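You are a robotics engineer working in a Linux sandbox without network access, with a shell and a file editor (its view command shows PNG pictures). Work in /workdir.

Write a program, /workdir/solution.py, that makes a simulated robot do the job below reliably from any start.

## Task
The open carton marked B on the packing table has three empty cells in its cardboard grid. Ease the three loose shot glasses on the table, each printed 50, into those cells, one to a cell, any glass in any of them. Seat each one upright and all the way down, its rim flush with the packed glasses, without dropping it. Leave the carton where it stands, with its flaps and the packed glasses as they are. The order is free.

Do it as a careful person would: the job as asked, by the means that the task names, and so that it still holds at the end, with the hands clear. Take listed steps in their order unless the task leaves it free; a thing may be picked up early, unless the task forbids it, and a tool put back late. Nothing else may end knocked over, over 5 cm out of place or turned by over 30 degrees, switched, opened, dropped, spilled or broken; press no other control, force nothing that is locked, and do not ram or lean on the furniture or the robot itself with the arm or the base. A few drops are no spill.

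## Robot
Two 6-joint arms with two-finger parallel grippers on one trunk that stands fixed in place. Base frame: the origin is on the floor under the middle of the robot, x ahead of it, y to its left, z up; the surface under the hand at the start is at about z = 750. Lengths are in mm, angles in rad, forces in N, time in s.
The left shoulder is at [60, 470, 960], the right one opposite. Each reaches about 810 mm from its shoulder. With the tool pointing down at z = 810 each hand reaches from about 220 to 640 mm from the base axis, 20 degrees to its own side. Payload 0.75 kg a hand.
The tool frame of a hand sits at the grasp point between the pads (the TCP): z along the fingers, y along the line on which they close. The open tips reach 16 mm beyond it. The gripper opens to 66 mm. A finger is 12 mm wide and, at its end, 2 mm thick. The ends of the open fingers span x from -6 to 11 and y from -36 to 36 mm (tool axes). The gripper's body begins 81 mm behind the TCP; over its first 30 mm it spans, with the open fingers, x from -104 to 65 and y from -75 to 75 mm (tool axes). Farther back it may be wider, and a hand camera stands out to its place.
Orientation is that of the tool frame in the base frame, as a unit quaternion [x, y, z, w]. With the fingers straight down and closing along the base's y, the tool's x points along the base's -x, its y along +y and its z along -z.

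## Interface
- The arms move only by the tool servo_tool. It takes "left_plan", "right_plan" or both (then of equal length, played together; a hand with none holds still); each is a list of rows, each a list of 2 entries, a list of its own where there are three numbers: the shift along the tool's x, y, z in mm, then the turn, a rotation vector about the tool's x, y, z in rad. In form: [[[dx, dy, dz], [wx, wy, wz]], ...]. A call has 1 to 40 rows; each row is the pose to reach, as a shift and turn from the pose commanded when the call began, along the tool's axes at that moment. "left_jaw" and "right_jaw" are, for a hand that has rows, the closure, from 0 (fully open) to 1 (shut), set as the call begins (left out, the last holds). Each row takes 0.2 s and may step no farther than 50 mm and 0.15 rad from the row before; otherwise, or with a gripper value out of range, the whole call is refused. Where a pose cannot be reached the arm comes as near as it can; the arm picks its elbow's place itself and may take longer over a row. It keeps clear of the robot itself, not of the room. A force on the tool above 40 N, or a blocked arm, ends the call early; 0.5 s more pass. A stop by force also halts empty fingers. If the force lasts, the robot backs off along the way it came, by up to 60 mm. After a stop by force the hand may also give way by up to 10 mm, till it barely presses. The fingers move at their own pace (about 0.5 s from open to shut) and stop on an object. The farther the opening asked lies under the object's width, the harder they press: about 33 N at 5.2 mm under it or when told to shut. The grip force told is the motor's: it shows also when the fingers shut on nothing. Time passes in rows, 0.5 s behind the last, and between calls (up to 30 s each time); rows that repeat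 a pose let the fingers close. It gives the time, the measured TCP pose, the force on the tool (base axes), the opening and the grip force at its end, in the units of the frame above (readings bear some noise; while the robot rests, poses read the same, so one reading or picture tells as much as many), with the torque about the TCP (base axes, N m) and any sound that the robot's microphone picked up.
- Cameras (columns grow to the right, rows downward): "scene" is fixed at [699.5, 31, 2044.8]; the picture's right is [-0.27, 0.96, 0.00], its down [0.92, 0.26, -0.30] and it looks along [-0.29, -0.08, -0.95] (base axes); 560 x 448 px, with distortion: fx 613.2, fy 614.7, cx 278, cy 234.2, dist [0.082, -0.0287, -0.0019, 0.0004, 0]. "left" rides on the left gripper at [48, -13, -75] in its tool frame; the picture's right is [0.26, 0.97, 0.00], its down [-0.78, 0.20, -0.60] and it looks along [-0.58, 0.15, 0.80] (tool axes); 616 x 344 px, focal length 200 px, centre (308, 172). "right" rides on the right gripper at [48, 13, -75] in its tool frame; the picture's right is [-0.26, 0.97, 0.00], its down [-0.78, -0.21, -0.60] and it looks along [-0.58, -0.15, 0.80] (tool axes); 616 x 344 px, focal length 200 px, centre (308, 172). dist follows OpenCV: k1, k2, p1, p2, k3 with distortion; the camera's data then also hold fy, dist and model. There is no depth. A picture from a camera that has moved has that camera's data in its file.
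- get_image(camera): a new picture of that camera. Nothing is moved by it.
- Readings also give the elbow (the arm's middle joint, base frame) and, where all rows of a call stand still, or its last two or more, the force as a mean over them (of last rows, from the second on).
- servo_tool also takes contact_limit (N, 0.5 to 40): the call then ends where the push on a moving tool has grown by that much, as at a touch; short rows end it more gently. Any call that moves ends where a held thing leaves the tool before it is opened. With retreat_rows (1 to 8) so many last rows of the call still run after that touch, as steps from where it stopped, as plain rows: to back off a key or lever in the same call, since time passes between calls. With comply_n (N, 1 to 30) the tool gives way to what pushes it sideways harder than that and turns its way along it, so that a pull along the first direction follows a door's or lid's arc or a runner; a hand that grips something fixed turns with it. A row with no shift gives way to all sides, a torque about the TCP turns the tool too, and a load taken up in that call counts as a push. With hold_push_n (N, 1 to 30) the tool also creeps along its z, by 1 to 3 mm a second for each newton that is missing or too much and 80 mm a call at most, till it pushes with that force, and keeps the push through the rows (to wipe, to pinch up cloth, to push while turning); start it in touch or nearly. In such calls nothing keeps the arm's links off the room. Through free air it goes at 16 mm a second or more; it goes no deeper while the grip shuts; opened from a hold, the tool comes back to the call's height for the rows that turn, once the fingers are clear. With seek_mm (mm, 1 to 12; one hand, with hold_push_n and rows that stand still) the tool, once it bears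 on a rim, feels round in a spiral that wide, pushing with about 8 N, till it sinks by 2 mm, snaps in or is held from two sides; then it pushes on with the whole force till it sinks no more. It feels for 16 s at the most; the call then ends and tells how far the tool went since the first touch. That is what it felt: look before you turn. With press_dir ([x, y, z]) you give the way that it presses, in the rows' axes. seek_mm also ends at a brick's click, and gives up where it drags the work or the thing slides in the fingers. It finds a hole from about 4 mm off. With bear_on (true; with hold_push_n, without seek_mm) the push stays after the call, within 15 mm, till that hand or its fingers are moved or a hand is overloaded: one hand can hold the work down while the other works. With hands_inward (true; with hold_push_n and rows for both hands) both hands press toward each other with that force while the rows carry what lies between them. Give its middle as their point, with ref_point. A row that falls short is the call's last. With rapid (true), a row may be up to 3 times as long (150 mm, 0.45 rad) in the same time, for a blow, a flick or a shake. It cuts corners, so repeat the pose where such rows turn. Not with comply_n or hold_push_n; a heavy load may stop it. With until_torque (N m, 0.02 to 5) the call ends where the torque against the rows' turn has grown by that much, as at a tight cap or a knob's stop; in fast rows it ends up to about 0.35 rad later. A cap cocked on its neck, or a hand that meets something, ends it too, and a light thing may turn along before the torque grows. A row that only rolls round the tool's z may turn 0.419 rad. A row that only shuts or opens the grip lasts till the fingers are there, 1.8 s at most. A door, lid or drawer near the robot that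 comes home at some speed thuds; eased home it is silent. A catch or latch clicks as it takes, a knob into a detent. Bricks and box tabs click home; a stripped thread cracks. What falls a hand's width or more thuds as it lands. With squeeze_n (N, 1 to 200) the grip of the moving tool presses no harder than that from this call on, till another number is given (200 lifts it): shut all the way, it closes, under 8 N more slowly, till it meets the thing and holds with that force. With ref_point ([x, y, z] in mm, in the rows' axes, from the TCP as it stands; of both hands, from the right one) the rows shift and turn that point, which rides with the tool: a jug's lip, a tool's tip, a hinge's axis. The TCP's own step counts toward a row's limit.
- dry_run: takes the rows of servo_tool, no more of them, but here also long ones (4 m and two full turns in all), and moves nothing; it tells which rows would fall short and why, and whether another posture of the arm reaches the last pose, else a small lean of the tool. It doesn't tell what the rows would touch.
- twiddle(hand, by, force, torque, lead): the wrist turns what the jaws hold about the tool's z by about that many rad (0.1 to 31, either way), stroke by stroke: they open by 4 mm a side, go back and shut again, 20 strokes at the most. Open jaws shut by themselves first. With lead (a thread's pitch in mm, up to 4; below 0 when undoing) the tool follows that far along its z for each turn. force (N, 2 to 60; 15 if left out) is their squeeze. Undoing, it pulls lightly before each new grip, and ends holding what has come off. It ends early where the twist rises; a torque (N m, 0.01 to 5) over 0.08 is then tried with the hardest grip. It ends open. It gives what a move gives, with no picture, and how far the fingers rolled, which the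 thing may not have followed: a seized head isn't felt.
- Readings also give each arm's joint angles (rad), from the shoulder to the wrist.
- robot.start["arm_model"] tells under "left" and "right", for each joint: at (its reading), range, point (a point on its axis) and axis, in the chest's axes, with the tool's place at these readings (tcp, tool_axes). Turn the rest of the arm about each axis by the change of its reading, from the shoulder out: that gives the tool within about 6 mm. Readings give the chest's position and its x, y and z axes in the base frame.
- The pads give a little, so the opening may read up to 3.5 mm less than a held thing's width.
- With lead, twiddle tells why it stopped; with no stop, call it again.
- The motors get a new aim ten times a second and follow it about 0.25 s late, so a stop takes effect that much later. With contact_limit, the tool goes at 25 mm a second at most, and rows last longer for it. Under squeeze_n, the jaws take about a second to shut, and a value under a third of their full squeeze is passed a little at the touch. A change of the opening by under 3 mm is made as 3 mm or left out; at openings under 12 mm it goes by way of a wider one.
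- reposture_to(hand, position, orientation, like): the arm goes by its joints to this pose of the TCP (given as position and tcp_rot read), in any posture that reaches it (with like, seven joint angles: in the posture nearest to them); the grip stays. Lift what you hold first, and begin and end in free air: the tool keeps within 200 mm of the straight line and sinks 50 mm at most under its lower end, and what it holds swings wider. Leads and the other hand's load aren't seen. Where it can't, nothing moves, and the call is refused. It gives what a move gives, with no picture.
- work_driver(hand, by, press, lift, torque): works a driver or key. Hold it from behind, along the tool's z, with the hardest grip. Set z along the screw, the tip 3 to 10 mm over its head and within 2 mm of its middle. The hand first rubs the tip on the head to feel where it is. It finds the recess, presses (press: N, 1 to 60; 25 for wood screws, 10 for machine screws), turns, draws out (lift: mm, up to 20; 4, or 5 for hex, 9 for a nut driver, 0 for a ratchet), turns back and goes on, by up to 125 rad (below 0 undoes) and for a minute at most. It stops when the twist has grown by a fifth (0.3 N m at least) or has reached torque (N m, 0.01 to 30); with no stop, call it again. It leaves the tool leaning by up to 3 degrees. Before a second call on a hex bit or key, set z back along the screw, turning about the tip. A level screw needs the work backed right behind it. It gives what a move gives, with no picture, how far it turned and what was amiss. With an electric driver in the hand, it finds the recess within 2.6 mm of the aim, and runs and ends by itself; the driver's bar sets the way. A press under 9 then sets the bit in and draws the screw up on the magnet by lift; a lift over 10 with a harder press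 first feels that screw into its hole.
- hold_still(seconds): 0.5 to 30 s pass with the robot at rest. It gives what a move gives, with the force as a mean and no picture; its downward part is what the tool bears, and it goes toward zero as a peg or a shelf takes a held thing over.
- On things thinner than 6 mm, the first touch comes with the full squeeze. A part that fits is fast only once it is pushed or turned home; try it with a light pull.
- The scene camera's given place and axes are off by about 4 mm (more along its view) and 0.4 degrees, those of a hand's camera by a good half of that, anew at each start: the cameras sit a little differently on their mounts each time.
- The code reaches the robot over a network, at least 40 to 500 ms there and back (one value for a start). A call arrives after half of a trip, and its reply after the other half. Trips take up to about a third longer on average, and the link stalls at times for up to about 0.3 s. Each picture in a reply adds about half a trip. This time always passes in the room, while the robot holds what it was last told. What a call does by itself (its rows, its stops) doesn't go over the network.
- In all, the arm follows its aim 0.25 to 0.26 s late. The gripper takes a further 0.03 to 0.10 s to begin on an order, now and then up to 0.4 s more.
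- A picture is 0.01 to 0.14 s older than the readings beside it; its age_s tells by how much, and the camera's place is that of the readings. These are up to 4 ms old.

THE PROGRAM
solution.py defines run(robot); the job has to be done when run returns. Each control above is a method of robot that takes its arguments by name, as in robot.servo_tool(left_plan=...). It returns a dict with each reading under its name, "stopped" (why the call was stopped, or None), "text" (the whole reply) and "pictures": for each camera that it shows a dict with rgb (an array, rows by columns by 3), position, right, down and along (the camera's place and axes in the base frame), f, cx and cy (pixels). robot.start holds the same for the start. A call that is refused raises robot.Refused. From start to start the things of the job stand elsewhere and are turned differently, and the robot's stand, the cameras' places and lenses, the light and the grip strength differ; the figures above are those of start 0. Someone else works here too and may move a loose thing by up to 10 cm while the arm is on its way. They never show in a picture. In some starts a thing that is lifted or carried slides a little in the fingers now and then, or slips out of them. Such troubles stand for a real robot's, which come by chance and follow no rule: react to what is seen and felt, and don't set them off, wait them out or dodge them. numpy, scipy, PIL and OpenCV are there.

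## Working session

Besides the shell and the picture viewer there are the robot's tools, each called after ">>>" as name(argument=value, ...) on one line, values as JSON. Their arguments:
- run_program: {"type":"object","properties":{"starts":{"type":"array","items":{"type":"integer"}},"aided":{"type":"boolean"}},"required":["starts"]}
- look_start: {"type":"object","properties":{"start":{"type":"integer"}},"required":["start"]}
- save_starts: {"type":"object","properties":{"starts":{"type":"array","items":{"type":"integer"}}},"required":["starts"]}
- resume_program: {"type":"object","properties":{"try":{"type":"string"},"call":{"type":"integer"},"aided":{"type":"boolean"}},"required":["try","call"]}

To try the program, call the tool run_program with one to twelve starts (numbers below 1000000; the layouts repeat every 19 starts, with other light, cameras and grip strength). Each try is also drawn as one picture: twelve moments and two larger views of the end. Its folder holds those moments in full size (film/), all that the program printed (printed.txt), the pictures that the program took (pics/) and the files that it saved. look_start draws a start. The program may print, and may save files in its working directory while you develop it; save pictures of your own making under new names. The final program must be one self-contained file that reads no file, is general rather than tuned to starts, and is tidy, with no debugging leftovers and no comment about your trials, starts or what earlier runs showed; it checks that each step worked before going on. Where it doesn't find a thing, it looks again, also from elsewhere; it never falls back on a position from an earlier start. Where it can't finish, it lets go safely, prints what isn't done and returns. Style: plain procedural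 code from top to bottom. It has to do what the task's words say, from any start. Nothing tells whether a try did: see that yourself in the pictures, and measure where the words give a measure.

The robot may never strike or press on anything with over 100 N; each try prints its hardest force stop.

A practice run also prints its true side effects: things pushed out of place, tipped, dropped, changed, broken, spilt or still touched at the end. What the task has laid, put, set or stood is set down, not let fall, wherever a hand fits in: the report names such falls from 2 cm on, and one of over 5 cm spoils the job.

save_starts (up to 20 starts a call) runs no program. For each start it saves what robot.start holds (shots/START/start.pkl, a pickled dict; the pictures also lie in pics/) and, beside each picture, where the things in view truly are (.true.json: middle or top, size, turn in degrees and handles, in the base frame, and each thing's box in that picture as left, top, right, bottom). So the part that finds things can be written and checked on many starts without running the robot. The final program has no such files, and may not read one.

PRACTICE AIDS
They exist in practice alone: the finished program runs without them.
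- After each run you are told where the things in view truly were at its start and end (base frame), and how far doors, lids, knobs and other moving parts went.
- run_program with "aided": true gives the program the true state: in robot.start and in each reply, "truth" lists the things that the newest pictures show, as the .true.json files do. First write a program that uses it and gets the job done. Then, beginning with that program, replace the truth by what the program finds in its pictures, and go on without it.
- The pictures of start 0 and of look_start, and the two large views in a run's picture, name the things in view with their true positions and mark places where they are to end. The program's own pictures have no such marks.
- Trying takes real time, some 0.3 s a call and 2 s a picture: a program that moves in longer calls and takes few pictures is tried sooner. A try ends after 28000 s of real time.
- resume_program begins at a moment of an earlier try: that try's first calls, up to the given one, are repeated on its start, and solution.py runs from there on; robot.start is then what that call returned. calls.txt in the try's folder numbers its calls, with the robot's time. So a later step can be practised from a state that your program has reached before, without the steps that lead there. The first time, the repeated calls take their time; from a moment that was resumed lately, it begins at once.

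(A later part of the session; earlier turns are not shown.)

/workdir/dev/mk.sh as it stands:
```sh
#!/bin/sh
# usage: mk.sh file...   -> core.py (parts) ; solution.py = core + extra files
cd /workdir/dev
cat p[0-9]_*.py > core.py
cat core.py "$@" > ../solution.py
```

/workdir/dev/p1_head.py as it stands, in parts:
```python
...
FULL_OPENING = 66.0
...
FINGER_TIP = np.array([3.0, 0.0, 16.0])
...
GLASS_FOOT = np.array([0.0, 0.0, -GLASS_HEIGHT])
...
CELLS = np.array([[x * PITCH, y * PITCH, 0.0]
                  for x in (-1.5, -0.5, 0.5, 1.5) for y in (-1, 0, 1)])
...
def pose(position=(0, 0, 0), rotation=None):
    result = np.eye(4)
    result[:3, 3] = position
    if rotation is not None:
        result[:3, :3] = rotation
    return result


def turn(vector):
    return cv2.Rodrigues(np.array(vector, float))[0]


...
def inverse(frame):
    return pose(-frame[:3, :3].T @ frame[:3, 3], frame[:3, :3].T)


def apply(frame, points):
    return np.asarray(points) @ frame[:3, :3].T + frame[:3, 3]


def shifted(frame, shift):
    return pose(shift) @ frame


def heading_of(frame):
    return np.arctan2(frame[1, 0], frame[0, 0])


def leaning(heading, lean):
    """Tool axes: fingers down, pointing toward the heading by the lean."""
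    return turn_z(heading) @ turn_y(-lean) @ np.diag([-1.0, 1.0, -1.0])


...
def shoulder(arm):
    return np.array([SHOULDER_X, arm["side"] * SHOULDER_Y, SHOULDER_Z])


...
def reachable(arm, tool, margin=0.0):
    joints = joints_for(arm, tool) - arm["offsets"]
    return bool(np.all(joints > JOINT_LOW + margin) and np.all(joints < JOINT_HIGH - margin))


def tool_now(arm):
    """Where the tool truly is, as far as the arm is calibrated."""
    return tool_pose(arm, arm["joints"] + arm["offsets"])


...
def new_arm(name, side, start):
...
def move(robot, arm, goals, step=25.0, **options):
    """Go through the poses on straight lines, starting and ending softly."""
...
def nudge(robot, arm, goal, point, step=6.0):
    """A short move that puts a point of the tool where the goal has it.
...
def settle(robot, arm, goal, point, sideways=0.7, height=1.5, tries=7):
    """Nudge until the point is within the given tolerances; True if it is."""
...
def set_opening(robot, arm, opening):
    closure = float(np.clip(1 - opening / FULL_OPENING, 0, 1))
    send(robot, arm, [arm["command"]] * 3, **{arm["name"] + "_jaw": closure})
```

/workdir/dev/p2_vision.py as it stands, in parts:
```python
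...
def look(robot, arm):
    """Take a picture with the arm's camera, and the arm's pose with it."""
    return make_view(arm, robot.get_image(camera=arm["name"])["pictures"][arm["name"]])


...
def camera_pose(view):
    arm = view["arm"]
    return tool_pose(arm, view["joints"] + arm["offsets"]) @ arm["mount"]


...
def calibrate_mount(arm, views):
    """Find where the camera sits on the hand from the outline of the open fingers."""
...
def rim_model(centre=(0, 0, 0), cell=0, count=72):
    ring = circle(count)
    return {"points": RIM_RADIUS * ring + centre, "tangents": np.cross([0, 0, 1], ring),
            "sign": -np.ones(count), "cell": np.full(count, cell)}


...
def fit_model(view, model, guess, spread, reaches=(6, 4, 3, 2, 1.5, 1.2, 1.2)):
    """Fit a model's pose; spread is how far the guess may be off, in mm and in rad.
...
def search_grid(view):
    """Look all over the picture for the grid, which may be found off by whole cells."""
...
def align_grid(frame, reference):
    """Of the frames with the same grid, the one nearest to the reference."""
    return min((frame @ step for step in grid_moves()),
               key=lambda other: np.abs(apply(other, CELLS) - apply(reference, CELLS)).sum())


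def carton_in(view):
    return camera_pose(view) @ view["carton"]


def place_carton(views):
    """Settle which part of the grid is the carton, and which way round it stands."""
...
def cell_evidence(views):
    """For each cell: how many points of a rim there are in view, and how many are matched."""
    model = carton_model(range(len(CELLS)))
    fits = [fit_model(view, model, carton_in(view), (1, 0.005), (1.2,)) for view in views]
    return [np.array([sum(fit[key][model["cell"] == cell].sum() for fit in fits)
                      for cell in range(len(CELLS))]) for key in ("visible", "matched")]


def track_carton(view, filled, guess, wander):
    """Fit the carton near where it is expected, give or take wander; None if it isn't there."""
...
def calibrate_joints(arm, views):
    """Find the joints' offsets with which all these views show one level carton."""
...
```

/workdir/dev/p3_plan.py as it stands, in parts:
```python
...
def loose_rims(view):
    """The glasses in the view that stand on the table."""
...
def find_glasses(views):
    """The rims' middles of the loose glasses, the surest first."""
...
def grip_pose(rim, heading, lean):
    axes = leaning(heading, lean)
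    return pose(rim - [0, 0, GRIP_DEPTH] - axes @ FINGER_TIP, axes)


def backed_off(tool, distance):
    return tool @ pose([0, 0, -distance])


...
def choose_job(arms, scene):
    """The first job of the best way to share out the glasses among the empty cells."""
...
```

```bash
cd /workdir/dev && cat p2_vision.py
```

```text
# ------------------------------------------------------------------ pictures

def look(robot, arm):
    """Take a picture with the arm's camera, and the arm's pose with it."""
    return make_view(arm, robot.get_image(camera=arm["name"])["pictures"][arm["name"]])


def make_view(arm, picture):
    axes = np.c_[picture["right"], picture["down"], picture["along"]]
    camera = pose(picture["position"], Rotation.from_matrix(axes).as_matrix())
    arm["joints"] = joints_for(arm, camera @ inverse(arm["stated_mount"]))
    rgb = np.asarray(picture["rgb"], np.float32)
    shade = np.log(rgb @ np.float32([0.5, 0.4, 0.1]) + 12)
    view = {"arm": arm, "joints": arm["joints"], "opening": arm["opening"], "rgb": rgb,
            "shade": cv2.GaussianBlur(shade, (0, 0), 0.5), "focal": picture["f"],
            "centre": np.array([picture["cx"], picture["cy"]]) - 0.5}
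    view["free"] = free_of_fingers(view)
    return view


def camera_pose(view):
    arm = view["arm"]
    return tool_pose(arm, view["joints"] + arm["offsets"]) @ arm["mount"]


def project(view, camera, points):
    """Pixels and depths of points, for a camera pose given in the points' frame."""
    local = apply(inverse(camera), points)
    depth = np.maximum(local[..., 2], 1.0)
    return view["focal"] * local[..., :2] / depth[..., None] + view["centre"], depth


def sample(image, pixels):
    return cv2.remap(image, pixels.astype(np.float32), None, cv2.INTER_LINEAR,
                     borderMode=cv2.BORDER_REPLICATE)


def is_free(view, pixels):
    return sample(view["free"], pixels.reshape(-1, pixels.shape[-2], 2)).reshape(
        pixels.shape[:-1]) > 127


def on_finger(points, opening, side):
    return (points + [0, opening / 2, 0]) * [1, side, 1]


def free_of_fingers(view):
    """Mask of the pixels that the fingers don't cover."""
    hull = np.vstack([FINGER_OUTLINE, [[-12, 15, -15], [24, 30, -40], [24, 4, -40], [-22, 4, -45],
                                       [-22, 30, -45], [22, 40, -60], [-22, 5, -70], [10, 5, -70]]])
    mask = np.zeros(view["shade"].shape, np.uint8)
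    mask[1:-1, 1:-1] = 255
    for side in (1, -1):
        pixels = project(view, view["arm"]["mount"], on_finger(hull, view["opening"], side))[0]
        cv2.fillConvexPoly(mask, cv2.convexHull(np.clip(pixels, -3000, 3000).astype(np.int32)), 0)
    return cv2.erode(mask, np.ones((7, 7), np.uint8))


def normals_at(view, camera, points, tangents):
    pixels, depth = project(view, camera, points)
    along = project(view, camera, points + 0.1 * tangents)[0] - pixels
    along /= np.linalg.norm(along, axis=1, keepdims=True) + 1e-9
    return pixels, depth, along, np.c_[-along[:, 1], along[:, 0]]


def calibrate_mount(arm, views):
    """Find where the camera sits on the hand from the outline of the open fingers."""
    view = views[0]
    red = np.max([each["rgb"][..., 0] for each in views], axis=0)
    points, tangents = [], []
    for side in (1, -1):
        corners = on_finger(FINGER_OUTLINE, FULL_OPENING, side)
        for start, end, count in zip(corners, corners[1:], (14, 4, 14)):
            points += [start + (end - start) * (k + 1) / (count + 1) for k in range(count)]
            tangents += [(end - start) * side] * count
    points, tangents = np.array(points), np.array(tangents)
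    spread = np.array([2.0, 2.0, 2.0, 0.003, 0.003, 0.003])

    def mount(change):
        return arm["stated_mount"] @ pose(change[:3], turn(change[3:]))

    change = np.zeros(6)
    for reach in (16, 10, 5, 3):
        pixels, _, _, normals = normals_at(view, mount(change), points, 0.01 * tangents)
        steps = np.arange(-reach - 1, reach + 1.1, 0.25)
        profile = sample(red, pixels[:, None] + steps[:, None] * normals[:, None])
        rise = profile[:, 8:] - profile[:, :-8]
        found = pixels + steps[4:-4][rise.argmax(axis=1), None] * normals
        clear = rise.max(axis=1) > 20

        def misfit(trial):
            miss = ((project(view, mount(trial), points)[0] - found) * normals).sum(axis=1)
            return np.r_[miss * clear / 0.4, trial / spread]

        change = least_squares(misfit, change, loss="soft_l1", x_scale=spread).x
    arm["mount"] = mount(change)


# ------------------------------------------------------------- model fitting
# A model is a set of points on thin lines: bright divider tops and dark rims.
# Each point has a tangent, a sign (+1 bright, -1 dark) and the cell it is in.

def rim_model(centre=(0, 0, 0), cell=0, count=72):
    ring = circle(count)
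    return {"points": RIM_RADIUS * ring + centre, "tangents": np.cross([0, 0, 1], ring),
            "sign": -np.ones(count), "cell": np.full(count, cell)}


def carton_model(filled):
    lines = [([x, y, DIVIDER_Z], [0, 1, 0]) for x in (-PITCH, 0, PITCH)
             for y in np.arange(-78, 79, 3.0) if abs(abs(y) - PITCH / 2) > 3]
    lines += [([x, y, DIVIDER_Z], [1, 0, 0]) for y in (-PITCH / 2, PITCH / 2)
              for x in np.arange(-105, 106, 3.0) if min(abs(x), abs(abs(x) - PITCH)) > 3]
    parts = [{"points": [line[0] for line in lines], "tangents": [line[1] for line in lines],
              "sign": np.ones(len(lines)), "cell": np.full(len(lines), -1)}]
    parts += [rim_model(CELLS[cell], cell, 40) for cell in filled]
    return {key: np.concatenate([part[key] for part in parts]) for key in parts[0]}


def find_lines(view, camera, points, tangents, sign, reach):
    """For each point, the offset in pixels to the nearest thin line and its contrast."""
    pixels, depth, along, normals = normals_at(view, camera, points, tangents)
    flank = np.clip(np.where(sign > 0, 1.0, 0.65) * view["focal"] / depth + 1.1, 1.6, 4.0)
    steps = np.arange(-np.ceil(2 * reach) - 1, np.ceil(2 * reach) + 1.1, 0.5)

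    def profile(offset):
        spots = pixels[:, None] + (steps + offset[:, None])[..., None] * normals[:, None]
        total = sum(sample(view["shade"], spots + k * along[:, None]) for k in (-1.2, 0, 1.2))
        return total / 3 * sign[:, None]

    middle, left, right = profile(0 * flank), profile(-flank), profile(flank)
    contrast = np.minimum(middle - left, middle - right)
    ridge = middle - (left + right) / 2
    merit = np.sqrt(np.maximum(contrast, 0)) * np.exp(-0.5 * (steps / (1.5 * reach)) ** 2)
    rows = np.arange(len(points))
    best = np.clip(merit.argmax(axis=1), 2, len(steps) - 3)
    best += np.argmax([contrast[rows, best + k] for k in (-1, 0, 1)], axis=0) - 1
    before, peak, after = (ridge[rows, best + k] for k in (-1, 0, 1))
    fine = 0.5 * (before - after) / np.minimum(before - 2 * peak + after, -1e-6)
    visible = is_free(view, pixels) & (depth > 20)
    return steps[best] + 0.5 * np.clip(fine, -1, 1), contrast[rows, best], normals, visible


def fit_model(view, model, guess, spread, reaches=(6, 4, 3, 2, 1.5, 1.2, 1.2)):
    """Fit a model's pose; spread is how far the guess may be off, in mm and in rad.

    Gives the pose, and for each point whether it is in view and whether it is matched.
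    """
    camera, frame = camera_pose(view), guess
    prior = np.diag(np.repeat(np.array(spread, float), 3) ** -2)
    for reach in reaches:
        points = apply(frame, model["points"])
        offset, contrast, normals, visible = find_lines(
            view, camera, points, model["tangents"] @ frame[:3, :3].T, model["sign"], reach)
        local = apply(inverse(camera), points)
        depth = np.maximum(local[:, 2], 1.0)
        slope = np.c_[normals, -(normals * local[:, :2]).sum(axis=1) / depth]
        slope = (view["focal"] / depth[:, None] * slope) @ camera[:3, :3].T
        jacobian = np.c_[slope, np.cross(points - frame[:3, 3], slope)]
        drift = np.r_[frame[:3, 3] - guess[:3, 3], turn_vector(frame[:3, :3] @ guess[:3, :3].T)]
        weight = np.clip(contrast / 0.15, 0, 1) * visible
        change = np.zeros(6)
        for _ in range(5):
            robust = weight / (1 + ((offset - jacobian @ change) / (0.45 * reach)) ** 2)
            change = np.linalg.solve(jacobian.T @ (jacobian * robust[:, None]) + prior,
                                     jacobian.T @ (robust * offset) - prior @ drift)
        frame = pose(frame[:3, 3] + change[:3], turn(change[3:]) @ frame[:3, :3])
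    matched = visible & (contrast > 0.04) & (np.abs(offset - jacobian @ change) < 0.8)
    return {"pose": frame, "visible": visible, "matched": matched, "count": int(matched.sum()),
            "share": matched.sum() / max(visible.sum(), 1)}


def top_view(view, frame, half_size, scale):
    """The picture as seen from above on the frame's x-y plane, and where it is valid."""
    ticks = np.arange(-half_size, half_size + scale / 2, scale)
    grid = np.stack(np.meshgrid(ticks, ticks, [0.0], indexing="ij"), axis=-1)[:, :, 0]
    pixels, depth = project(view, inverse(frame) @ camera_pose(view), grid)
    valid = is_free(view, pixels) & (depth > 20)
    return sample(view["shade"], pixels), valid, apply(frame, grid)


def slide(image, shift):
    """The image whose every pixel holds the value found that many rows and columns on."""
    matrix = np.float32([[1, 0, -shift[1]], [0, 1, -shift[0]]])
    return cv2.warpAffine(image, matrix, image.shape[::-1])


def ridge_map(image, valid, across, limit):
    contrast = image - np.maximum(slide(image, across), slide(image, -np.array(across)))
    return np.float32(np.clip(contrast / limit, 0, 1) * valid)


def peaks(score, count, gap):
    score = score.copy()
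    for _ in range(count):
        row, column = np.unravel_index(score.argmax(), score.shape)
        yield score[row, column], row, column
        score[max(row - gap, 0):row + gap + 1, max(column - gap, 0):column + gap + 1] = -np.inf


def ground_below(view, height):
    """A level frame at that height, under the part of the picture that is clear."""
    camera = camera_pose(view)
    ray = camera[:3, :3] @ [0, -0.45, 1]
    return pose(camera[:3, 3] + ray * (height - camera[2, 3]) / ray[2])


# ---------------------------------------------------------------- the carton

def search_grid(view):
    """Look all over the picture for the grid, which may be found off by whole cells."""
    scale, guesses = 2.0, []
    for heading in np.radians(np.arange(-45, 45, 5)):
        frame = ground_below(view, PACKED_RIM_Z + DIVIDER_Z) @ pose(rotation=turn_z(heading))
        image, valid, spots = top_view(view, frame, 380, scale)
        cross = cv2.dilate(ridge_map(image, valid, (1.5, 0), 0.25), np.ones((4, 1), np.uint8))
        along = cv2.dilate(ridge_map(image, valid, (0, 1.5), 0.25), np.ones((1, 4), np.uint8))
        cross = cv2.blur(cross, (int(2 * HALF_WIDTH / scale), 1))
        along = cv2.blur(along, (1, int(2 * HALF_LENGTH / scale)))
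        score = (sum(slide(cross, (k * PITCH / scale, 0)) for k in (-1, 0, 1))
                 + sum(slide(along, (0, k * PITCH / scale)) for k in (-0.5, 0.5)))
        guesses += [(value, pose(spots[row, column] - [0, 0, DIVIDER_Z], turn_z(heading)))
                    for value, row, column in peaks(score, 3, 12)]
    guesses.sort(key=lambda guess: -guess[0])
    model = carton_model(range(len(CELLS)))
    fits = [fit_model(view, model, guess, (20, 0.06)) for _, guess in guesses[:8]]
    fits = [fit for fit in fits if fit["count"] > 170 and fit["share"] > 0.42
            and abs(fit["pose"][2, 3] - PACKED_RIM_Z) < 45 and fit["pose"][2, 2] > 0.985]
    return max(fits, key=lambda fit: fit["count"], default=None)


def grid_moves():
    """The shifts and quarter turns that lay the grid onto itself."""
    return [pose([(x + quarter / 2) * PITCH, (y + quarter / 2) * PITCH, 0],
                 turn_z(quarter * np.pi / 2))
            for quarter in (-1, 0, 1) for x in range(-3, 4) for y in range(-3, 4)]


def align_grid(frame, reference):
    """Of the frames with the same grid, the one nearest to the reference."""
    return min((frame @ step for step in grid_moves()),
               key=lambda other: np.abs(apply(other, CELLS) - apply(reference, CELLS)).sum())


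def carton_in(view):
    return camera_pose(view) @ view["carton"]


def place_carton(views):
    """Settle which part of the grid is the carton, and which way round it stands."""
    model = carton_model(range(len(CELLS)))
    divider = model["cell"] < 0

    def fits_after(step, reaches):
        return [fit_model(view, model, carton_in(view) @ step, (3, 0.02), reaches)
                for view in views]

    def merit(step):
        return sum(fit["count"] - 0.4 * (fit["visible"] & ~fit["matched"] & divider).sum()
                   for fit in fits_after(step, (2,)))

    def redness(fits, side):
        strip = np.array([[x, side * (HALF_WIDTH + out), WALL_Z + 0.18 * out]
                          for x in range(-90, 91, 10) for out in (78, 85, 92)])
        values = []
        for view, fit in zip(views, fits):
            pixels = project(view, camera_pose(view), apply(fit["pose"], strip))[0]
            colours = sample(view["rgb"], pixels[None])[0][is_free(view, pixels)]
            values += list((colours[:, 0] + 10) / (colours[:, 2] + 10))
        return np.median(values) if values else np.nan

    step = max((step for step in grid_moves() if step[1, 0] > -0.5), key=merit)
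    fits = fits_after(step, (3, 2, 1.5, 1.2, 1.2))
    # Beyond the narrow flap lies the table, which is redder than the wide flap.
    half_turn = np.pi if redness(fits, 1) < redness(fits, -1) else 0.0
    for view, fit in zip(views, fits):
        view["carton"] = inverse(camera_pose(view)) @ fit["pose"] @ pose(rotation=turn_z(half_turn))


def cell_evidence(views):
    """For each cell: how many points of a rim there are in view, and how many are matched."""
    model = carton_model(range(len(CELLS)))
    fits = [fit_model(view, model, carton_in(view), (1, 0.005), (1.2,)) for view in views]
    return [np.array([sum(fit[key][model["cell"] == cell].sum() for fit in fits)
                      for cell in range(len(CELLS))]) for key in ("visible", "matched")]


def track_carton(view, filled, guess, wander):
    """Fit the carton near where it is expected, give or take wander; None if it isn't there."""
    model = carton_model(filled)
    shifts = [np.zeros(3)] + [ring * 6.0 * way for ring in range(1, int(wander / 6) + 1)
                              for way in circle(6 * ring)]
    fits = [fit_model(view, model, shifted(guess, shift), (10, 0.05)) for shift in shifts]
    best = max(fits, key=lambda fit: fit["count"])
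    return best if best["count"] > 90 and best["share"] > 0.5 else None


def calibrate_joints(arm, views):
    """Find the joints' offsets with which all these views show one level carton."""
    spread = np.array([0.012, 0.012, 0.012, 0.04, 0.04, 0.04, 4.0])

    def carton(values):
        return pose([values[7], values[8], PACKED_RIM_Z + values[6]], turn_z(values[9]))

    def misfit(values):
        misses = [inverse(carton(values)) @ tool_pose(arm, view["joints"] + values[:6])
                  @ arm["mount"] @ view["carton"] for view in views]
        return np.concatenate([np.r_[miss[:3, 3] / 1.0, turn_vector(miss[:3, :3]) / 0.005]
                               for miss in misses] + [values[:7] / spread])

    seen = carton_in(views[0])
    first = np.r_[arm["offsets"], 0, seen[:2, 3], heading_of(seen)]
    values = least_squares(misfit, first, loss="soft_l1", x_scale=np.r_[spread, 5, 5, 0.04]).x
    arm["offsets"], arm["carton"] = values[:6], carton(values)
    arm["table_z"] = TABLE_Z + values[6]


# --------------------------------------------------------------- the glasses

def search_rims(view, height, half_size=330):
    """Fits of all the level rims at about that height in the picture."""
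    scale, ways = 1.25, circle(24)
    image, valid, spots = top_view(view, ground_below(view, height), half_size, scale)
    score, seen = np.zeros(image.shape, np.float32), np.zeros(image.shape, np.float32)
    for way in ways[:12, :2]:
        ridge = cv2.dilate(ridge_map(-image, valid, 2.6 / scale * way, 0.1),
                           np.ones((2, 2), np.uint8))
        for offset in (RIM_RADIUS / scale * way, -RIM_RADIUS / scale * way):
            score += slide(ridge, offset)
            seen += slide(np.float32(valid), offset)
    score = score / np.maximum(seen, 0.7 * len(ways))
    fits = [fit_model(view, rim_model(), pose(spots[row, column]), (8, 0.004), (2, 1.5, 1.2, 1.2))
            for value, row, column in peaks(score, 20, 24) if value > 0.25]
    return [fit for fit in fits if fit["count"] >= 26 and fit["share"] > 0.5]
```

```bash
cd /workdir/dev && cat p3_plan.py && cat dbg.py util.py an5.py
```

```text
# -------------------------------------------------------------------- survey

# Viewpoints of the left hand: x, y, z, heading and lean in degrees, and the opening.
FIRST_TOUR = ((480, 380, 1000, -15, -5, 66), (430, 200, 1000, -15, -5, 66),
              (400, 190, 1030, -15, -15, 3), (300, 170, 1030, -15, -20, 3),
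              (320, 340, 1030, -15, -20, 3), (450, 330, 1030, -15, -20, 3))
SECOND_TOUR = ((380, 400, 960, -80, 15, 66), (250, 330, 960, -75, 15, 66),
               (230, 100, 1020, -45, -10, 3), (330, 80, 1010, -45, -5, 66),
               (500, 250, 960, -70, 10, 66), (420, 520, 1000, 0, -10, 66),
               (300, 500, 1020, 0, -20, 3))


def viewpoint(arm, x, y, z, heading, lean):
    """A tool pose given for the left arm in mm and degrees, mirrored for the right one."""
    side = arm["side"]
    return pose([x, side * y, z], leaning(side * np.radians(heading), np.radians(lean)))


def park(robot, arm):
    move(robot, arm, [viewpoint(arm, 290, 390, 1010, -15, 0)])


def tour(robot, arm, stops):
    views = []
    for *place, opening in stops:
        closure = 1 - opening / FULL_OPENING
        move(robot, arm, [viewpoint(arm, *place)], **{arm["name"] + "_jaw": closure})
        views.append(look(robot, arm))
    park(robot, arm)
    return views


def sight_grid(arm, views):
    """Find the grid in the arm's views and calibrate the arm by it; the views that show it."""
    found = []
    for view in views:
        fit = search_grid(view)
        if fit:
            view["carton"] = inverse(camera_pose(view)) @ fit["pose"]
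            found.append((fit["count"], view))
    sightings = []
    for _, view in sorted(found, key=lambda pair: -pair[0]):
        if sightings:
            frame = align_grid(carton_in(view), arm["carton"])
            if np.abs(apply(frame, CELLS) - apply(arm["carton"], CELLS)).max() > 20:
                continue
            view["carton"] = inverse(camera_pose(view)) @ frame
        sightings.append(view)
        calibrate_joints(arm, sightings)
    return sightings


def find_carton(arms, views):
    """Locate the carton for both arms; its empty cells, or None if the views don't suffice."""
    sightings = [sight_grid(arm, [view for view in views if view["arm"] is arm]) for arm in arms]
    if not all(sightings):
        return None
    everything = sightings[0] + sightings[1]
    for view in sightings[1]:
        view["carton"] = inverse(camera_pose(view)) @ align_grid(carton_in(view), arms[0]["carton"])
    place_carton(everything)
    for arm, own in zip(arms, sightings):
        calibrate_joints(arm, own)
        print('calib',arm['name'],len(own),arm['offsets']*1e3,arm['carton'][:3,3],round(np.degrees(heading_of(arm['carton'])),1),arm['mount'][:3,3]-arm['stated_mount'][:3,3])  #DBG
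    visible, matched = cell_evidence(everything)
    print('cells',' '.join(f'{m}/{v}' for m,v in zip(matched,visible)))  #DBG
    if visible.min() < 30:
        return None
    return [cell for cell in range(len(CELLS)) if matched[cell] < 0.28 * visible[cell]]


def loose_rims(view):
    """The glasses in the view that stand on the table."""
    arm = view["arm"]
    height = arm["table_z"] + GLASS_HEIGHT
    fits = []
    for fit in search_rims(view, height):
        rim = fit["pose"][:3, 3]
        outside = np.abs(apply(inverse(arm["carton"]), rim)[:2]) - [HALF_LENGTH, HALF_WIDTH]
        if outside.max() > 15 and abs(rim[2] - height) < 8 and fit["share"] > 0.62:
            fits.append(fit)
    return fits


def find_glasses(views):
    """The rims' middles of the loose glasses, the surest first."""
    fits = [(fit["count"], fit["pose"][:3, 3]) for view in views for fit in loose_rims(view)]
    glasses = []
    for count, rim in sorted(fits, key=lambda pair: -pair[0]):
        same = [glass for glass in glasses if np.linalg.norm(glass["rim"] - rim) < 35]
        if same:
            same[0]["count"] += count
        else:
            glasses.append({"rim": rim, "count": count})
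    print('glasses',[(g['rim'].round(),g['count']) for g in glasses])  #DBG
    return [glass["rim"] for glass in sorted(glasses, key=lambda glass: -glass["count"])]


# ------------------------------------------------------------------ planning

def carton_points(filled):
    """Points on all that a hand could meet at the carton, in its frame."""
    points = [carton_model(filled)["points"]]
    for (dx, dy), length, rise in FLAPS:
        out, along = np.array([dx, dy, 0.0]), np.array([dy, dx, 0.0])
        wall, span = (HALF_LENGTH, HALF_WIDTH) if dx else (HALF_WIDTH, HALF_LENGTH)
        section = [(wall, WALL_Z), (wall + 3, -10), (wall + 3, -25)]
        section += [(wall + 3 + s * np.cos(rise), WALL_Z + 1.5 + s * np.sin(rise))
                    for s in np.linspace(0, length, int(length / 8) + 1)]
        points.append([reach * out + s * along + [0, 0, z] for reach, z in section
                       for s in np.arange(-span - 2, span + 3, 3.0)])
    return np.vstack(points)


def obstacles(arm, scene, rim=None):
    """Points on the carton and on the loose glasses, but for the one at that rim."""
    points = [apply(arm["carton"], carton_points(scene["filled"]))]
    for other in scene["glasses"]:
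        if rim is None or np.linalg.norm(other - rim) > 35:
            points += [other + (GLASS_RADIUS + 4) * circle(32) - [0, 0, drop] for drop in (0, 15)]
    return np.vstack(points)


def hand_room(tool, opening, points):
    """How far the nearest of the points is from the fingers, the camera and the body."""
    x, y, z = apply(inverse(tool), points).T
    rise = FINGER_TIP[2] - z
    width = np.clip(6 + 0.27 * rise, 6, 24)
    thickness = np.clip(1.0 + 0.43 * rise, 2, 32)
    beyond = np.abs(y) - opening / 2
    fingers = np.max([-rise, np.abs(x - 2.5) - width, 0.92 * (beyond - thickness), -beyond], axis=0)
    camera = np.max([z + 60, np.abs(x - 50) - 18, np.abs(y) - 30], axis=0)
    body = np.max([z + 81, x - 65, -104 - x, np.abs(y) - 75], axis=0)
    return min(fingers.min(), camera.min() - 5, body.min() - 5)


def grip_pose(rim, heading, lean):
    axes = leaning(heading, lean)
    return pose(rim - [0, 0, GRIP_DEPTH] - axes @ FINGER_TIP, axes)


def backed_off(tool, distance):
    return tool @ pose([0, 0, -distance])


def best_grip(arm, rim, lean, points, opening, enough, lift):
    """The heading with the most room for the hand at a glass: merit, room and heading."""
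    near = points[np.linalg.norm(points - rim, axis=1) < 200]
    near = near if len(near) else points
    bearing = np.arctan2(*(rim - shoulder(arm))[1::-1])
    best = (-np.inf, -np.inf, bearing)
    for swing in np.radians(np.arange(-110, 111, 4)):
        tool = grip_pose(rim, bearing + swing, lean)
        if reachable(arm, tool, 0.03) and reachable(arm, shifted(tool, [0, 0, lift]), 0.03):
            room = min(hand_room(backed_off(tool, back), opening, near) for back in (0, 20))
            best = max(best, (min(room, enough) - 1.5 * abs(swing), room, bearing + swing))
    return best


def plan_job(arm, scene, rim, cell):
    """How the arm best takes that glass to that cell; None if it can't."""
    points = obstacles(arm, scene, rim)
    seat = apply(arm["carton"], CELLS[cell])
    jobs = []
    for lean in np.radians(np.arange(0, 37, 3)):
        put_merit, put_room, put_heading = best_grip(arm, seat, lean, points, 53.0, 2.0, 88.0)
        if put_room > -8:
            take_merit, take_room, take_heading = best_grip(arm, rim, lean, points, 62.0, 9.0, 88.0)
            if take_room > 2:
                jobs.append({"arm": arm, "rim": rim, "cell": cell, "lean": lean,
                             "take_heading": take_heading, "put_heading": put_heading,
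                             "rooms": (take_room, put_room),  #DBG
                             "merit": take_merit + 2 * put_merit - 6 * lean})
    return max(jobs, key=lambda job: job["merit"], default=None)


def choose_job(arms, scene):
    """The first job of the best way to share out the glasses among the empty cells."""
    options = {}
    for index, rim in enumerate(scene["glasses"]):
        for cell in scene["empty"]:
            jobs = [job for job in (plan_job(arm, scene, rim, cell) for arm in arms) if job]
            if jobs:
                options[index, cell] = max(jobs, key=lambda job: job["merit"])
    if not options:
        return None
    worth = np.zeros((len(scene["glasses"]), len(CELLS)))
    for key, job in options.items():
        worth[key] = 1000 + job["merit"]
    chosen = [options[key] for key in zip(*linear_sum_assignment(-worth)) if key in options]
    for j in chosen: print('  option',j['arm']['name'],j['rim'].round(),j['cell'],np.degrees([j['lean'],j['take_heading'],j['put_heading']]).round(),np.round(j['rooms'],1))  #DBG
    return max(chosen, key=lambda job: job["merit"])




import pickle as _pk, time as _tm
_LOG=[]
np.set_printoptions(suppress=True,precision=2,linewidth=200)
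_make_view=make_view
def make_view(arm,picture):
    import sys
    v=_make_view(arm,picture)
    fr=sys._getframe(1); names=[]
    while fr is not None and len(names)<4: names.append(fr.f_code.co_name); fr=fr.f_back
    _LOG.append(('view',dict(pic=picture,arm={k:x for k,x in arm.items() if k!='sightings'},stack=names)))
    v['id']=len(_LOG)-1
    return v
_send=send
def send(robot,arm,commands,**o):
    class R:
        def servo_tool(self,**k):
            r=robot.servo_tool(**k); n=arm['name']
            _LOG.append(('move',dict(hand=n,time=r['time'],stopped=r['stopped'],force=r[n+'_ft_force'],pos=r[n+'_position'],opening=r[n+'_opening'],grip=r[n+'_grip_force'],text=r['text'],truth=r.get('truth'),rows=len(k[n+'_plan']))))
            extra=[l for l in r['text'].split('\n') if not l.startswith(('time','left_','right_','chest','left joints allow','right joints allow'))]
            if extra: print('   !!',r['time'],n,' | '.join(extra)[:300])
            return r
    return _send(R(),arm,commands,**o)
_run=run
def run(robot):
    try: _run(robot)
    finally: _pk.dump(_LOG,open('log.pkl','wb'))
import cv2,pickle,numpy as np
np.set_printoptions(suppress=True,precision=2,linewidth=200)
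def pics(run):
    L=pickle.load(open(f'/workdir/runs/{run}/log.pkl','rb')); out={}
    for i,(t,d) in enumerate(L):
        if t.startswith('pic_'):
            if 'cmd' in L[i-1][1]: d['r']=L[i-1][1]
            out[t[4:]]=d
    return out
def grid(ims,n,path='/workdir/tmp/h.png'):
    ims=list(ims)
    while len(ims)%n: ims.append(np.zeros_like(ims[0]))
    cv2.imwrite(path,np.vstack([np.hstack(ims[i:i+n]) for i in range(0,len(ims),n)]))
def log(run): return pickle.load(open(f'/workdir/runs/{run}/log.pkl','rb'))
def views(run,share=False):
    import core
    out=[]; arms={}
    for i,(t,d) in enumerate(log(run)):
        if t!='view': continue
        arm=dict(d['arm'],sightings=[])
        if share:
            op=arm['opening']; arm=arms.setdefault(arm['name'],arm); arm['opening']=op
        v=core.make_view(arm,d['pic']); v['id']=i; v['stack']=d['stack']; out.append(v)
    return out
def bgr(v,s=1): return cv2.resize(v['rgb'][:,:,::-1].astype(np.uint8),None,fx=s,fy=s,interpolation=cv2.INTER_CUBIC)
def draw(im,v,model,fit,s=1):
    import core
    u=core.project(v,core.camera_pose(v),core.apply(fit['pose'],model['points']))[0]
    for a,o,g in zip(u,fit['visible'],fit['matched']):
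        if o: cv2.circle(im,tuple(((a+.5)*s-.5).round().astype(int)),0 if s<2 else 1,(0,255,0) if g else (0,0,255),-1)
from util import *
from core import *
import time,json
for s in (19,25,31,35):
    V=views(f'006_start{s}',True); arms=[[v for v in V if v['arm']['name']==h][0]['arm'] for h in ('right','left')]
    for a in arms: a['table_z']=750; calibrate_mount(a,[v for v in V if v['arm'] is a][:2])
    t=time.time(); print(s,find_carton(arms,V[1:6]+V[7:])); find_glasses(V); print(time.time()-t)
arms=[{'side':s,'name':n,'offsets':np.zeros(6)} for n,s in (('right',-1),('left',1))]
for st in FIRST_TOUR+SECOND_TOUR:
    q=joints_for(arms[1],viewpoint(arms[1],*st[:5])); 
    if not reachable(arms[1],viewpoint(arms[1],*st[:5]),.05): print(st,q)
for i in (0,6,12,17):
    th=json.load(open(f'../shots/{i}/pics/000_scene.true.json'))['things']
    c=[t for t in th if t['name']=='carton B'][0]['top']
    for a in arms: a['carton']=pose([c[0],c[1],815])
    sc={'filled':[0,1,2,3,5,7,9,10,11],'empty':[4,6,8],'glasses':[np.array([*t['centre'][:2],812.]) for t in th if t['name']=='glass' and t['centre'][2]<782]}
    t=time.time(); print(i); choose_job(arms,sc); print(time.time()-t)
```

View /workdir/start0/pics/000_scene.png

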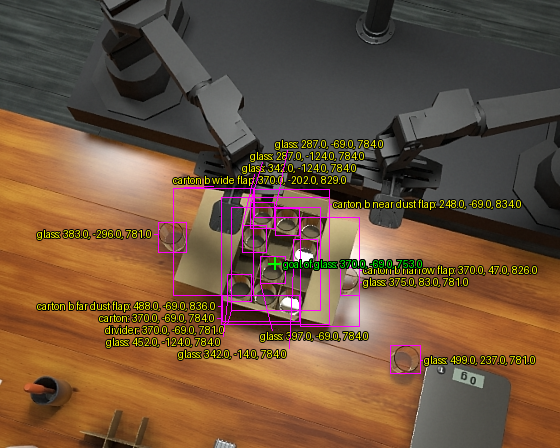

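```bash
cd /workdir/dev && cat e4.py; ls ../runs; python3 -c "
import json
for i in range(19):
    th=json.load(open(f'../shots/{i}/pics/000_scene.true.json'))['things']
    c=[t for t in th if t['name']=='carton B'][0]['top']
    print(i,[round(x) for x in c[:2]],[[round(t['centre'][0]-c[0]),round(t['centre'][1]-c[1])] for t in th if t['name']=='glass' and t['centre'][2]<782], sorted(set(t['name'] for t in th)) if i==0 else '')
"
```

```text
SURVEY=[(400,190,1030,15,-15),(330,300,1030,15,-20),(460,330,1030,15,-20),(520,380,1000,15,-5)]
def run(robot):
    arms=[new_arm('right',-1,robot.start),new_arm('left',1,robot.start)]
    for arm in arms:
        s=arm['side']
        make_view(arm,robot.start['pictures'][arm['name']])
        for k,(x,y,z,h,l) in enumerate(SURVEY[1:2]+SURVEY):
            g=pose([x,s*y,z],leaning(-s*np.radians(h),np.radians(l)))
            assert reachable(arm,g),(k,joints_for(arm,g))
            move(robot,arm,g)
            look(robot,arm)
            if k==0: set_opening(robot,arm,3)
        move(robot,arm,pose([260,s*380,1020],leaning(0,0)))
002_start0
003_start0
004_start0
004_start2
004_start4
005_start12
005_start7
006_start19
006_start25
006_start31
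006_start35
0 [370, -69] [[5, 152], [13, -227], [129, 306]] ['carton', 'carton B', 'carton b far dust flap', 'carton b narrow flap', 'carton b near dust flap', 'carton b wide flap', 'divider', 'glass']
1 [370, -84] [[-75, 245], [-115, -306], [77, 251]] 
2 [370, 17] [[-68, 329], [-21, -300], [63, 182]] 
3 [353, -100] [[-87, 268], [72, -233], [17, 349]] 
4 [389, -50] [[-75, 245], [-3, -251], [0, 196]] 
5 [370, -50] [[-36, 311], [-27, -336], [61, 174]] 
6 [320, -50] [[-83, 264], [-56, -199], [12, 180]] 
7 [380, 0] [[-29, 208], [-21, -335], [83, 264]] 
8 [355, 0] [[3, 164], [-51, -358], [35, 265]] 
9 [361, -50] [[-50, 387], [-58, -213], [104, 275]] 
10 [354, -100] [[-72, 286], [132, -262], [78, 361]] 
11 [370, -15] [[-43, 297], [96, -251], [99, 299]] 
12 [320, -128] [[8, 211], [-5, -285], [8, 385]] 
13 [370, -14] [[-75, 245], [-5, -285], [37, 164]] 
14 [367, 0] [[-4, 188], [30, -322], [118, 174]] 
15 [370, -15] [[29, 206], [-1, -273], [105, 176]] 
16 [420, 28] [[-34, 266], [-81, -288], [17, 188]] 
17 [420, -32] [[-115, 280], [-33, -361], [58, 238]] 
18 [358, 0] [[-59, 167], [126, -294], [35, 265]] 
```

```bash
cd /workdir/dev && python3 - <<'EOF'
s=open('p3_plan.py').read()
a=s.index('# Viewpoints of the left hand'); b=s.index('def loose_rims')
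new='''# Viewpoints of the left hand: x, y, z, heading and lean in degrees, and the opening.
FIRST_TOUR = ((480, 380, 1000, -15, -5, 66), (430, 200, 1000, -15, -5, 66),
              (380, 170, 1030, -35, -15, 3), (270, 200, 1030, -15, -20, 3),
              (320, 360, 1030, -15, -20, 3))
SECOND_TOUR = ((450, 330, 1030, -15, -20, 3), (380, 400, 960, -80, 15, 3),
               (250, 330, 960, -75, 15, 3), (230, 100, 1020, -45, -10, 3),
               (330, 80, 1010, -45, -5, 3), (500, 250, 960, -70, 10, 3),
               (420, 520, 1000, 0, -10, 3), (300, 500, 1020, 0, -20, 3))
# The same, with x and y counted from the middle of the carton.
CARTON_TOUR = ((0, 300, 950, -90, 0, 3), (20, 150, 950, -100, 5, 3),
               (-70, 130, 990, -60, 0, 3), (-135, 75, 950, -30, 8, 3))


def viewpoint(arm, x, y, z, heading, lean):
    """A tool pose given for the left arm in mm and degrees, mirrored for the right one."""
    side = arm["side"]
    return pose([x, side * y, z], leaning(side * np.radians(heading), np.radians(lean)))


def within_reach(arm, tool):
    """The pose, drawn toward the shoulder as far as is needed."""
    inward = (shoulder(arm) - tool[:3, 3]) * [1, 1, 0]
    tools = [shifted(tool, share * inward) for share in np.arange(0, 0.5, 0.02)]
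    return next((each for each in tools if reachable(arm, each, 0.03)), tool)


def park(robot, arm):
    move(robot, arm, [viewpoint(arm, 290, 390, 1010, -15, 0)])


def tour(robot, arm, stops, origin=(0, 0, 0)):
    views = []
    for *place, opening in stops:
        goal = within_reach(arm, shifted(viewpoint(arm, *place), origin))
        move(robot, arm, [goal], **{arm["name"] + "_jaw": 1 - opening / FULL_OPENING})
        views.append(look(robot, arm))
    park(robot, arm)
    return views


def sight_grid(arm, views):
    """Find the grid in the arm's views and calibrate the arm by it; the views that show it."""
    for view in views:
        fit = None if "carton" in view else search_grid(view)
        if fit:
            view["carton"], view["count"] = inverse(camera_pose(view)) @ fit["pose"], fit["count"]
    sightings = []
    for view in sorted((view for view in views if "carton" in view), key=lambda v: -v["count"]):
        if sightings:
            frame = align_grid(carton_in(view), arm["carton"])
            if np.abs(apply(frame, CELLS) - apply(arm["carton"], CELLS)).max() > 20:
                continue
            view["carton"] = inverse(camera_pose(view)) @ frame
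        sightings.append(view)
        calibrate_joints(arm, sightings)
    return sightings


def find_carton(arms, views):
    """Calibrate both arms by the carton; the views that show it."""
    groups = [sight_grid(arm, [view for view in views if view["arm"] is arm]) for arm in arms]
    sightings = sorted(groups[0] + groups[1], key=lambda view: -view["count"])
    if not sightings:
        return []
    reference = sightings[0]["arm"]["carton"]
    for view in sightings:
        view["carton"] = inverse(camera_pose(view)) @ align_grid(carton_in(view), reference)
    place_carton(sightings)
    for arm, group in zip(arms, groups):
        arm["carton"] = carton_in(sightings[0])
        if group:
            calibrate_joints(arm, group)
        print('calib',arm['name'],[v['count'] for v in group],(arm['offsets']*1e3).round(),arm['carton'][:3,3],round(np.degrees(heading_of(arm['carton'])),1),arm['mount'][:3,3]-arm['stated_mount'][:3,3])  #DBG
    return sightings


def survey(robot, arms):
    """Look the table over: the filled and empty cells and the loose glasses, or None."""
    views = []
    for stops in (FIRST_TOUR, SECOND_TOUR):
        for arm in arms:
            views += tour(robot, arm, stops)
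            if stops is FIRST_TOUR:
                calibrate_mount(arm, views[-len(stops):][:2])
        if not find_carton(arms, views):
            continue
        for arm in arms:
            views += tour(robot, arm, CARTON_TOUR, arm["carton"][:3, 3] * [1, 1, 0])
        visible, matched = cell_evidence(find_carton(arms, views))
        print('cells',' '.join(f'{m}/{v}' for m,v in zip(matched,visible)))  #DBG
        cells = range(len(CELLS))
        scene = {"filled": [cell for cell in cells if matched[cell] >= 0.28 * visible[cell]],
                 "empty": [cell for cell in cells if matched[cell] < 0.28 * visible[cell]],
                 "glasses": find_glasses(views)}
        if visible.min() >= 30 and scene["empty"]:
            return scene
    return None


'''
s=s[:a]+new+s[b:]
s=s.replace('abs(rim[2] - height) < 8','abs(rim[2] - height) < 12').replace('88.0)','105.0)')
open('p3_plan.py','w').write(s.rstrip()+'\n\n\n')
EOF
cat > e5.py <<'EOF'
def truth_of(robot):
    r=robot.hold_still(seconds=0.5)
    return r
def run(robot):
    arms=[new_arm('right',-1,robot.start),new_arm('left',1,robot.start)]
    scene=survey(robot,arms)
    print(scene)
    job=choose_job(arms,scene)
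    arm=job['arm']; rim=job['rim']
    G=lambda: grip_pose(rim,job['take_heading'],job['lean'])
    move(robot,arm,[backed_off(G(),120),backed_off(G(),80)],**{arm['name']+'_jaw':0.0})
    for back in (80,30,0):
        if back<80:
            move(robot,arm,[backed_off(G(),back+3)],step=12)
            print('settle',settle(robot,arm,backed_off(G(),back),FINGER_TIP,1.0,1.0))
        v=look(robot,arm)
        if back==80:
            fits=loose_rims(v); print([(f['pose'][:3,3],f['count']) for f in fits])
            rim=min(fits,key=lambda f:np.linalg.norm(f['pose'][:3,3]-rim))['pose'][:3,3]
        f=fit_model(v,rim_model(),pose(rim),(5,0.004))
        rim=f['pose'][:3,3]
        print(back,rim,f['count'],f['share'],'tip',apply(tool_now(arm),FINGER_TIP)-rim)
    set_opening(robot,arm,0)
    print('opening',arm['opening'],arm['grip_force'])
    v=look(robot,arm)
    f=fit_model(v,rim_model(),pose(rim),(5,0.05))
    held=inverse(tool_now(arm))@f['pose']
    print('held',held[:3,3],f['pose'][:3,2],f['count'],f['share'])
    up=shifted(tool_now(arm),[0,0,105])
    move(robot,arm,[up],step=15)
    v=look(robot,arm)
    f=fit_model(v,rim_model(),tool_now(arm)@held,(5,0.05))
    held=inverse(tool_now(arm))@f['pose']
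    print('held',held[:3,3],f['pose'][:3,2],f['count'],f['share'],arm['opening'])
    seat=apply(arm['carton'],CELLS[job['cell']])
    over=shifted(grip_pose(seat,job['put_heading'],job['lean']),[0,0,102])
    move(robot,arm,[over,shifted(over,[0,0,-18])])
    carton=arm['carton']
    for h in (82,78,50,25,10,4,0):
        v=look(robot,arm)
        f=fit_model(v,rim_model(),tool_now(arm)@held,(3,0.05))
        held=inverse(tool_now(arm))@f['pose']
        c=track_carton(v,scene['filled'],carton,6)
        if c: carton=c['pose']
        rel=inverse(carton)@f['pose']
        print('held',held[:3,3],f['count'],round(f['share'],2),'carton',carton[:3,3],c and c['count'],'rim',rel[:3,3]-CELLS[job['cell']],'foot',apply(rel,GLASS_FOOT)-CELLS[job['cell']])
        # upright over the cell
        glass=tool_now(arm)@held
        axis=np.cross(glass[:3,2],carton[:3,2])
        goal=pose(apply(carton,CELLS[job['cell']]+[0,0,h]),turn(axis)@glass[:3,:3])@inverse(held)
        pt=apply(held,GLASS_FOOT*(0.5 if h<60 else 1))
        if h>60: print(h,'settle',settle(robot,arm,goal,pt,0.7,3))
        else:
            nudge(robot,arm,goal,pt,step=5); print(h,'miss',apply(tool_now(arm),pt)-apply(goal,pt))
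    look(robot,arm)
    set_opening(robot,arm,arm['opening']+6); print(arm['opening'])
    look(robot,arm)
    move(robot,arm,[backed_off(tool_now(arm),70)],step=8)
    look(robot,arm)
    park(robot,arm)
EOF
./mk.sh e5.py dbg.py
```

```text
(no output)
```

>>> run_program(starts=[1], aided=true)

```text
start 1: the program ran to its end; ended at 133 s after 77 calls; force stops 0; side effects: none; picture: runs/007_start1/film.png
truly, at the start (base frame, mm): glass middle [295.0, 161.0, 781.0], turned 180.0 degrees; carton B top [370.0, -84.0, 753.0], turned 180.0 degrees; glass middle [255.0, -390.0, 781.0], turned 178.0 degrees; glass middle [447.0, 167.0, 781.0], turned -96.0 degrees; carton b narrow flap middle [370.0, 32.0, 826.0], turned to 170.0 degrees (shut 0.0, open 170.0); carton b wide flap middle [370.0, -217.0, 829.0], turned to 170.0 degrees (shut 0.0, open 170.0); glass middle [342.0, -29.0, 784.0], turned 37.0 degrees; glass middle [452.0, -29.0, 784.0], turned 33.0 degrees; glass middle [342.0, -139.0, 784.0], turned -173.0 degrees; carton b far dust flap middle [488.0, -84.0, 836.0], turned to 112.0 degrees (shut 0.0, open 125.0); glass middle [452.0, -139.0, 784.0], turned -33.0 degrees; glass middle [287.0, -29.0, 784.0], turned 120.0 degrees; glass middle [287.0, -139.0, 784.0], turned -18.0 degrees; carton b near dust flap middle [248.0, -84.0, 834.0], turned to 125.0 degrees (shut 0.0, open 125.0); divider middle [370.0, -84.0, 781.0], turned 180.0 degrees; glass middle [397.0, -84.0, 784.0], turned -118.0 degrees
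truly, at the end (base frame, mm): glass middle [295.0, 161.0, 781.0], turned 180.0 degrees; carton B top [370.0, -84.0, 753.0], turned 180.0 degrees; glass middle [398.0, -140.0, 784.0], turned -150.0 degrees; glass middle [447.0, 167.0, 781.0], turned -96.0 degrees; carton b wide flap middle [370.0, -217.0, 829.0], turned to 170.0 degrees (shut 0.0, open 170.0); parcel scale tare button middle [494.0, 365.0, 769.0], slid to -0.0 (shut 0.0, open 2.0); glass middle [288.0, -139.0, 784.0], turned -18.0 degrees; glass middle [343.0, -139.0, 784.0], turned -173.0 degrees; carton b near dust flap middle [248.0, -84.0, 834.0], turned to 125.0 degrees (shut 0.0, open 125.0); glass middle [453.0, -139.0, 784.0], turned -34.0 degrees; glass middle [288.0, -84.0, 784.0], turned -144.0 degrees; parcel scale middle [580.0, 420.0, 759.0], turned -90.0 degrees; divider middle [369.0, -84.0, 781.0], turned 180.0 degrees; carton middle [370.0, -84.0, 784.0], turned 180.0 degrees; glass middle [398.0, -84.0, 784.0], turned -118.0 degrees; carton b far dust flap middle [489.0, -84.0, 836.0], turned to 112.0 degrees (shut 0.0, open 125.0)
truly, parts that move: carton b narrow flap turns from 0 (shut) to 170 (open) degrees: 170 at the start, 170 to 170 on the way, 170 at the end; carton b wide flap turns from 0 (shut) to 170 (open) degrees: 170 at the start, 170 to 170 on the way, 170 at the end; carton b far dust flap turns from 0 (shut) to 125 (open) degrees: 112 at the start, 112 to 112 on the way, 112 at the end; carton b near dust flap turns from 0 (shut) to 125 (open) degrees: 125 at the start, 125 to 125 on the way, 125 at the end; parcel scale tare button slides from 0 (shut) to 2 (open) mm: -0 at the start, -0 to -0 on the way, -0 at the end; label printer power button slides from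 0 (shut) to 2 (open) mm: -0 at the start, -0 to -0 on the way, -0 at the end
calib right [311, 297, 234] [  0.   4.   4. -40.   7.  16.] [370.87 -89.62 815.32] -0.7 [-2.57 -1.53  0.26]
calib left [243, 196] [ -0.  -3.   1. -13. -16.  -3.] [374.81 -83.02 815.39] 0.7 [-2.23 -0.56  0.85]
calib right [311, 297, 234] [  0.   4.   4. -40.   7.  15.] [370.96 -89.63 815.35] -0.7 [-2.57 -1.53  0.26]
calib left [243, 196] [  0.  -3.   1. -13. -16.  -3.] [374.75 -83.02 815.37] 0.7 [-2.23 -0.56  0.85]
cells 90/120 98/120 92/104 78/106 13/128 97/124 7/77 80/104 5/103 29/44 28/36 26/36
glasses [(array([ 251., -398.,  805.]), 216), (array([452., 165., 811.]), 291), (array([296., 162., 806.]), 258)]
{'filled': [0, 1, 2, 3, 5, 7, 9, 10, 11], 'empty': [4, 6, 8], 'glasses': [array([451.55, 165.  , 810.85]), array([296.17, 162.31, 806.45]), array([ 251.47, -397.73,  805.43])]}
  option left [452. 165. 811.] 4 [ 24. -40. -45.] [37.4 -0.1]
  option left [296. 162. 806.] 8 [ 18. -54. -62.] [56.6 -1.3]
  option right [ 251. -398.  805.] 6 [ 0. 23. 54.] [50.2  0. ]
[(array([ 252.62, -394.23,  807.97]), 72)]
80 [ 252.63 -394.23  807.93] 72 1.0 tip [ 3.55 -3.79 73.35]
settle True
30 [ 252.66 -394.55  809.5 ] 72 1.0 tip [ 1.1   0.01 20.33]
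settle True
0 [ 252.57 -394.54  810.1 ] 70 0.9722222222222222 tip [-0.38 -1.06 -9.7 ]
opening 49.4 32.8
held [ 2.18 -0.19  5.67] [ 0.01 -0.01  1.  ] 51 0.9444444444444444
held [ 2.15 -0.2   5.68] [ 0.02 -0.01  1.  ] 52 0.9629629629629629 49.4
held [ 2.24 -0.13  5.53] 51 0.94 carton [371.08 -90.38 814.43] 219 rim [ 2.28 -2.05 85.96] foot [ 1.39 -2.95 23.97]
82 settle True
held [ 2.24 -0.14  5.47] 52 0.98 carton [371.01 -90.63 814.64] 220 rim [-0.44 -0.58 80.45] foot [-0.25 -0.74 18.45]
78 settle True
held [ 2.24 -0.11  5.47] 52 0.96 carton [370.96 -90.57 814.59] 217 rim [-0.16 -0.32 80.93] foot [ 0.1  -0.65 18.94]
50 miss [ 4.34  4.1  13.11]
held [ 2.31 -0.1   5.12] 52 0.98 carton [371.18 -90.77 814.11] 201 rim [ 3.1   3.22 64.16] foot [4.13 4.58 2.19]
25 miss [-0.21  1.15 -0.08]
held [ 3.29 -0.56  3.52] 37 0.7 carton [371.19 -90.6  814.28] 170 rim [-0.05 -0.5  26.87] foot [ -2.6   -0.81 -35.07]
10 miss [ 1.11 -1.71 -0.17]
held [ 2.42 -0.21  4.95] 46 0.87 carton [371.39 -91.18 815.02] 147 rim [ 1.01 -0.47  7.84] foot [  3.92  -0.95 -54.09]
4 miss [-1.14 -0.05  0.46]
held [ 2.42 -0.22  5.08] 42 0.79 carton [371.11 -90.58 813.88] 142 rim [-0.47 -1.1   5.4 ] foot [ -1.25  -0.4  -56.59]
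0 miss [-0.37 -0.31  4.87]
55.2
```

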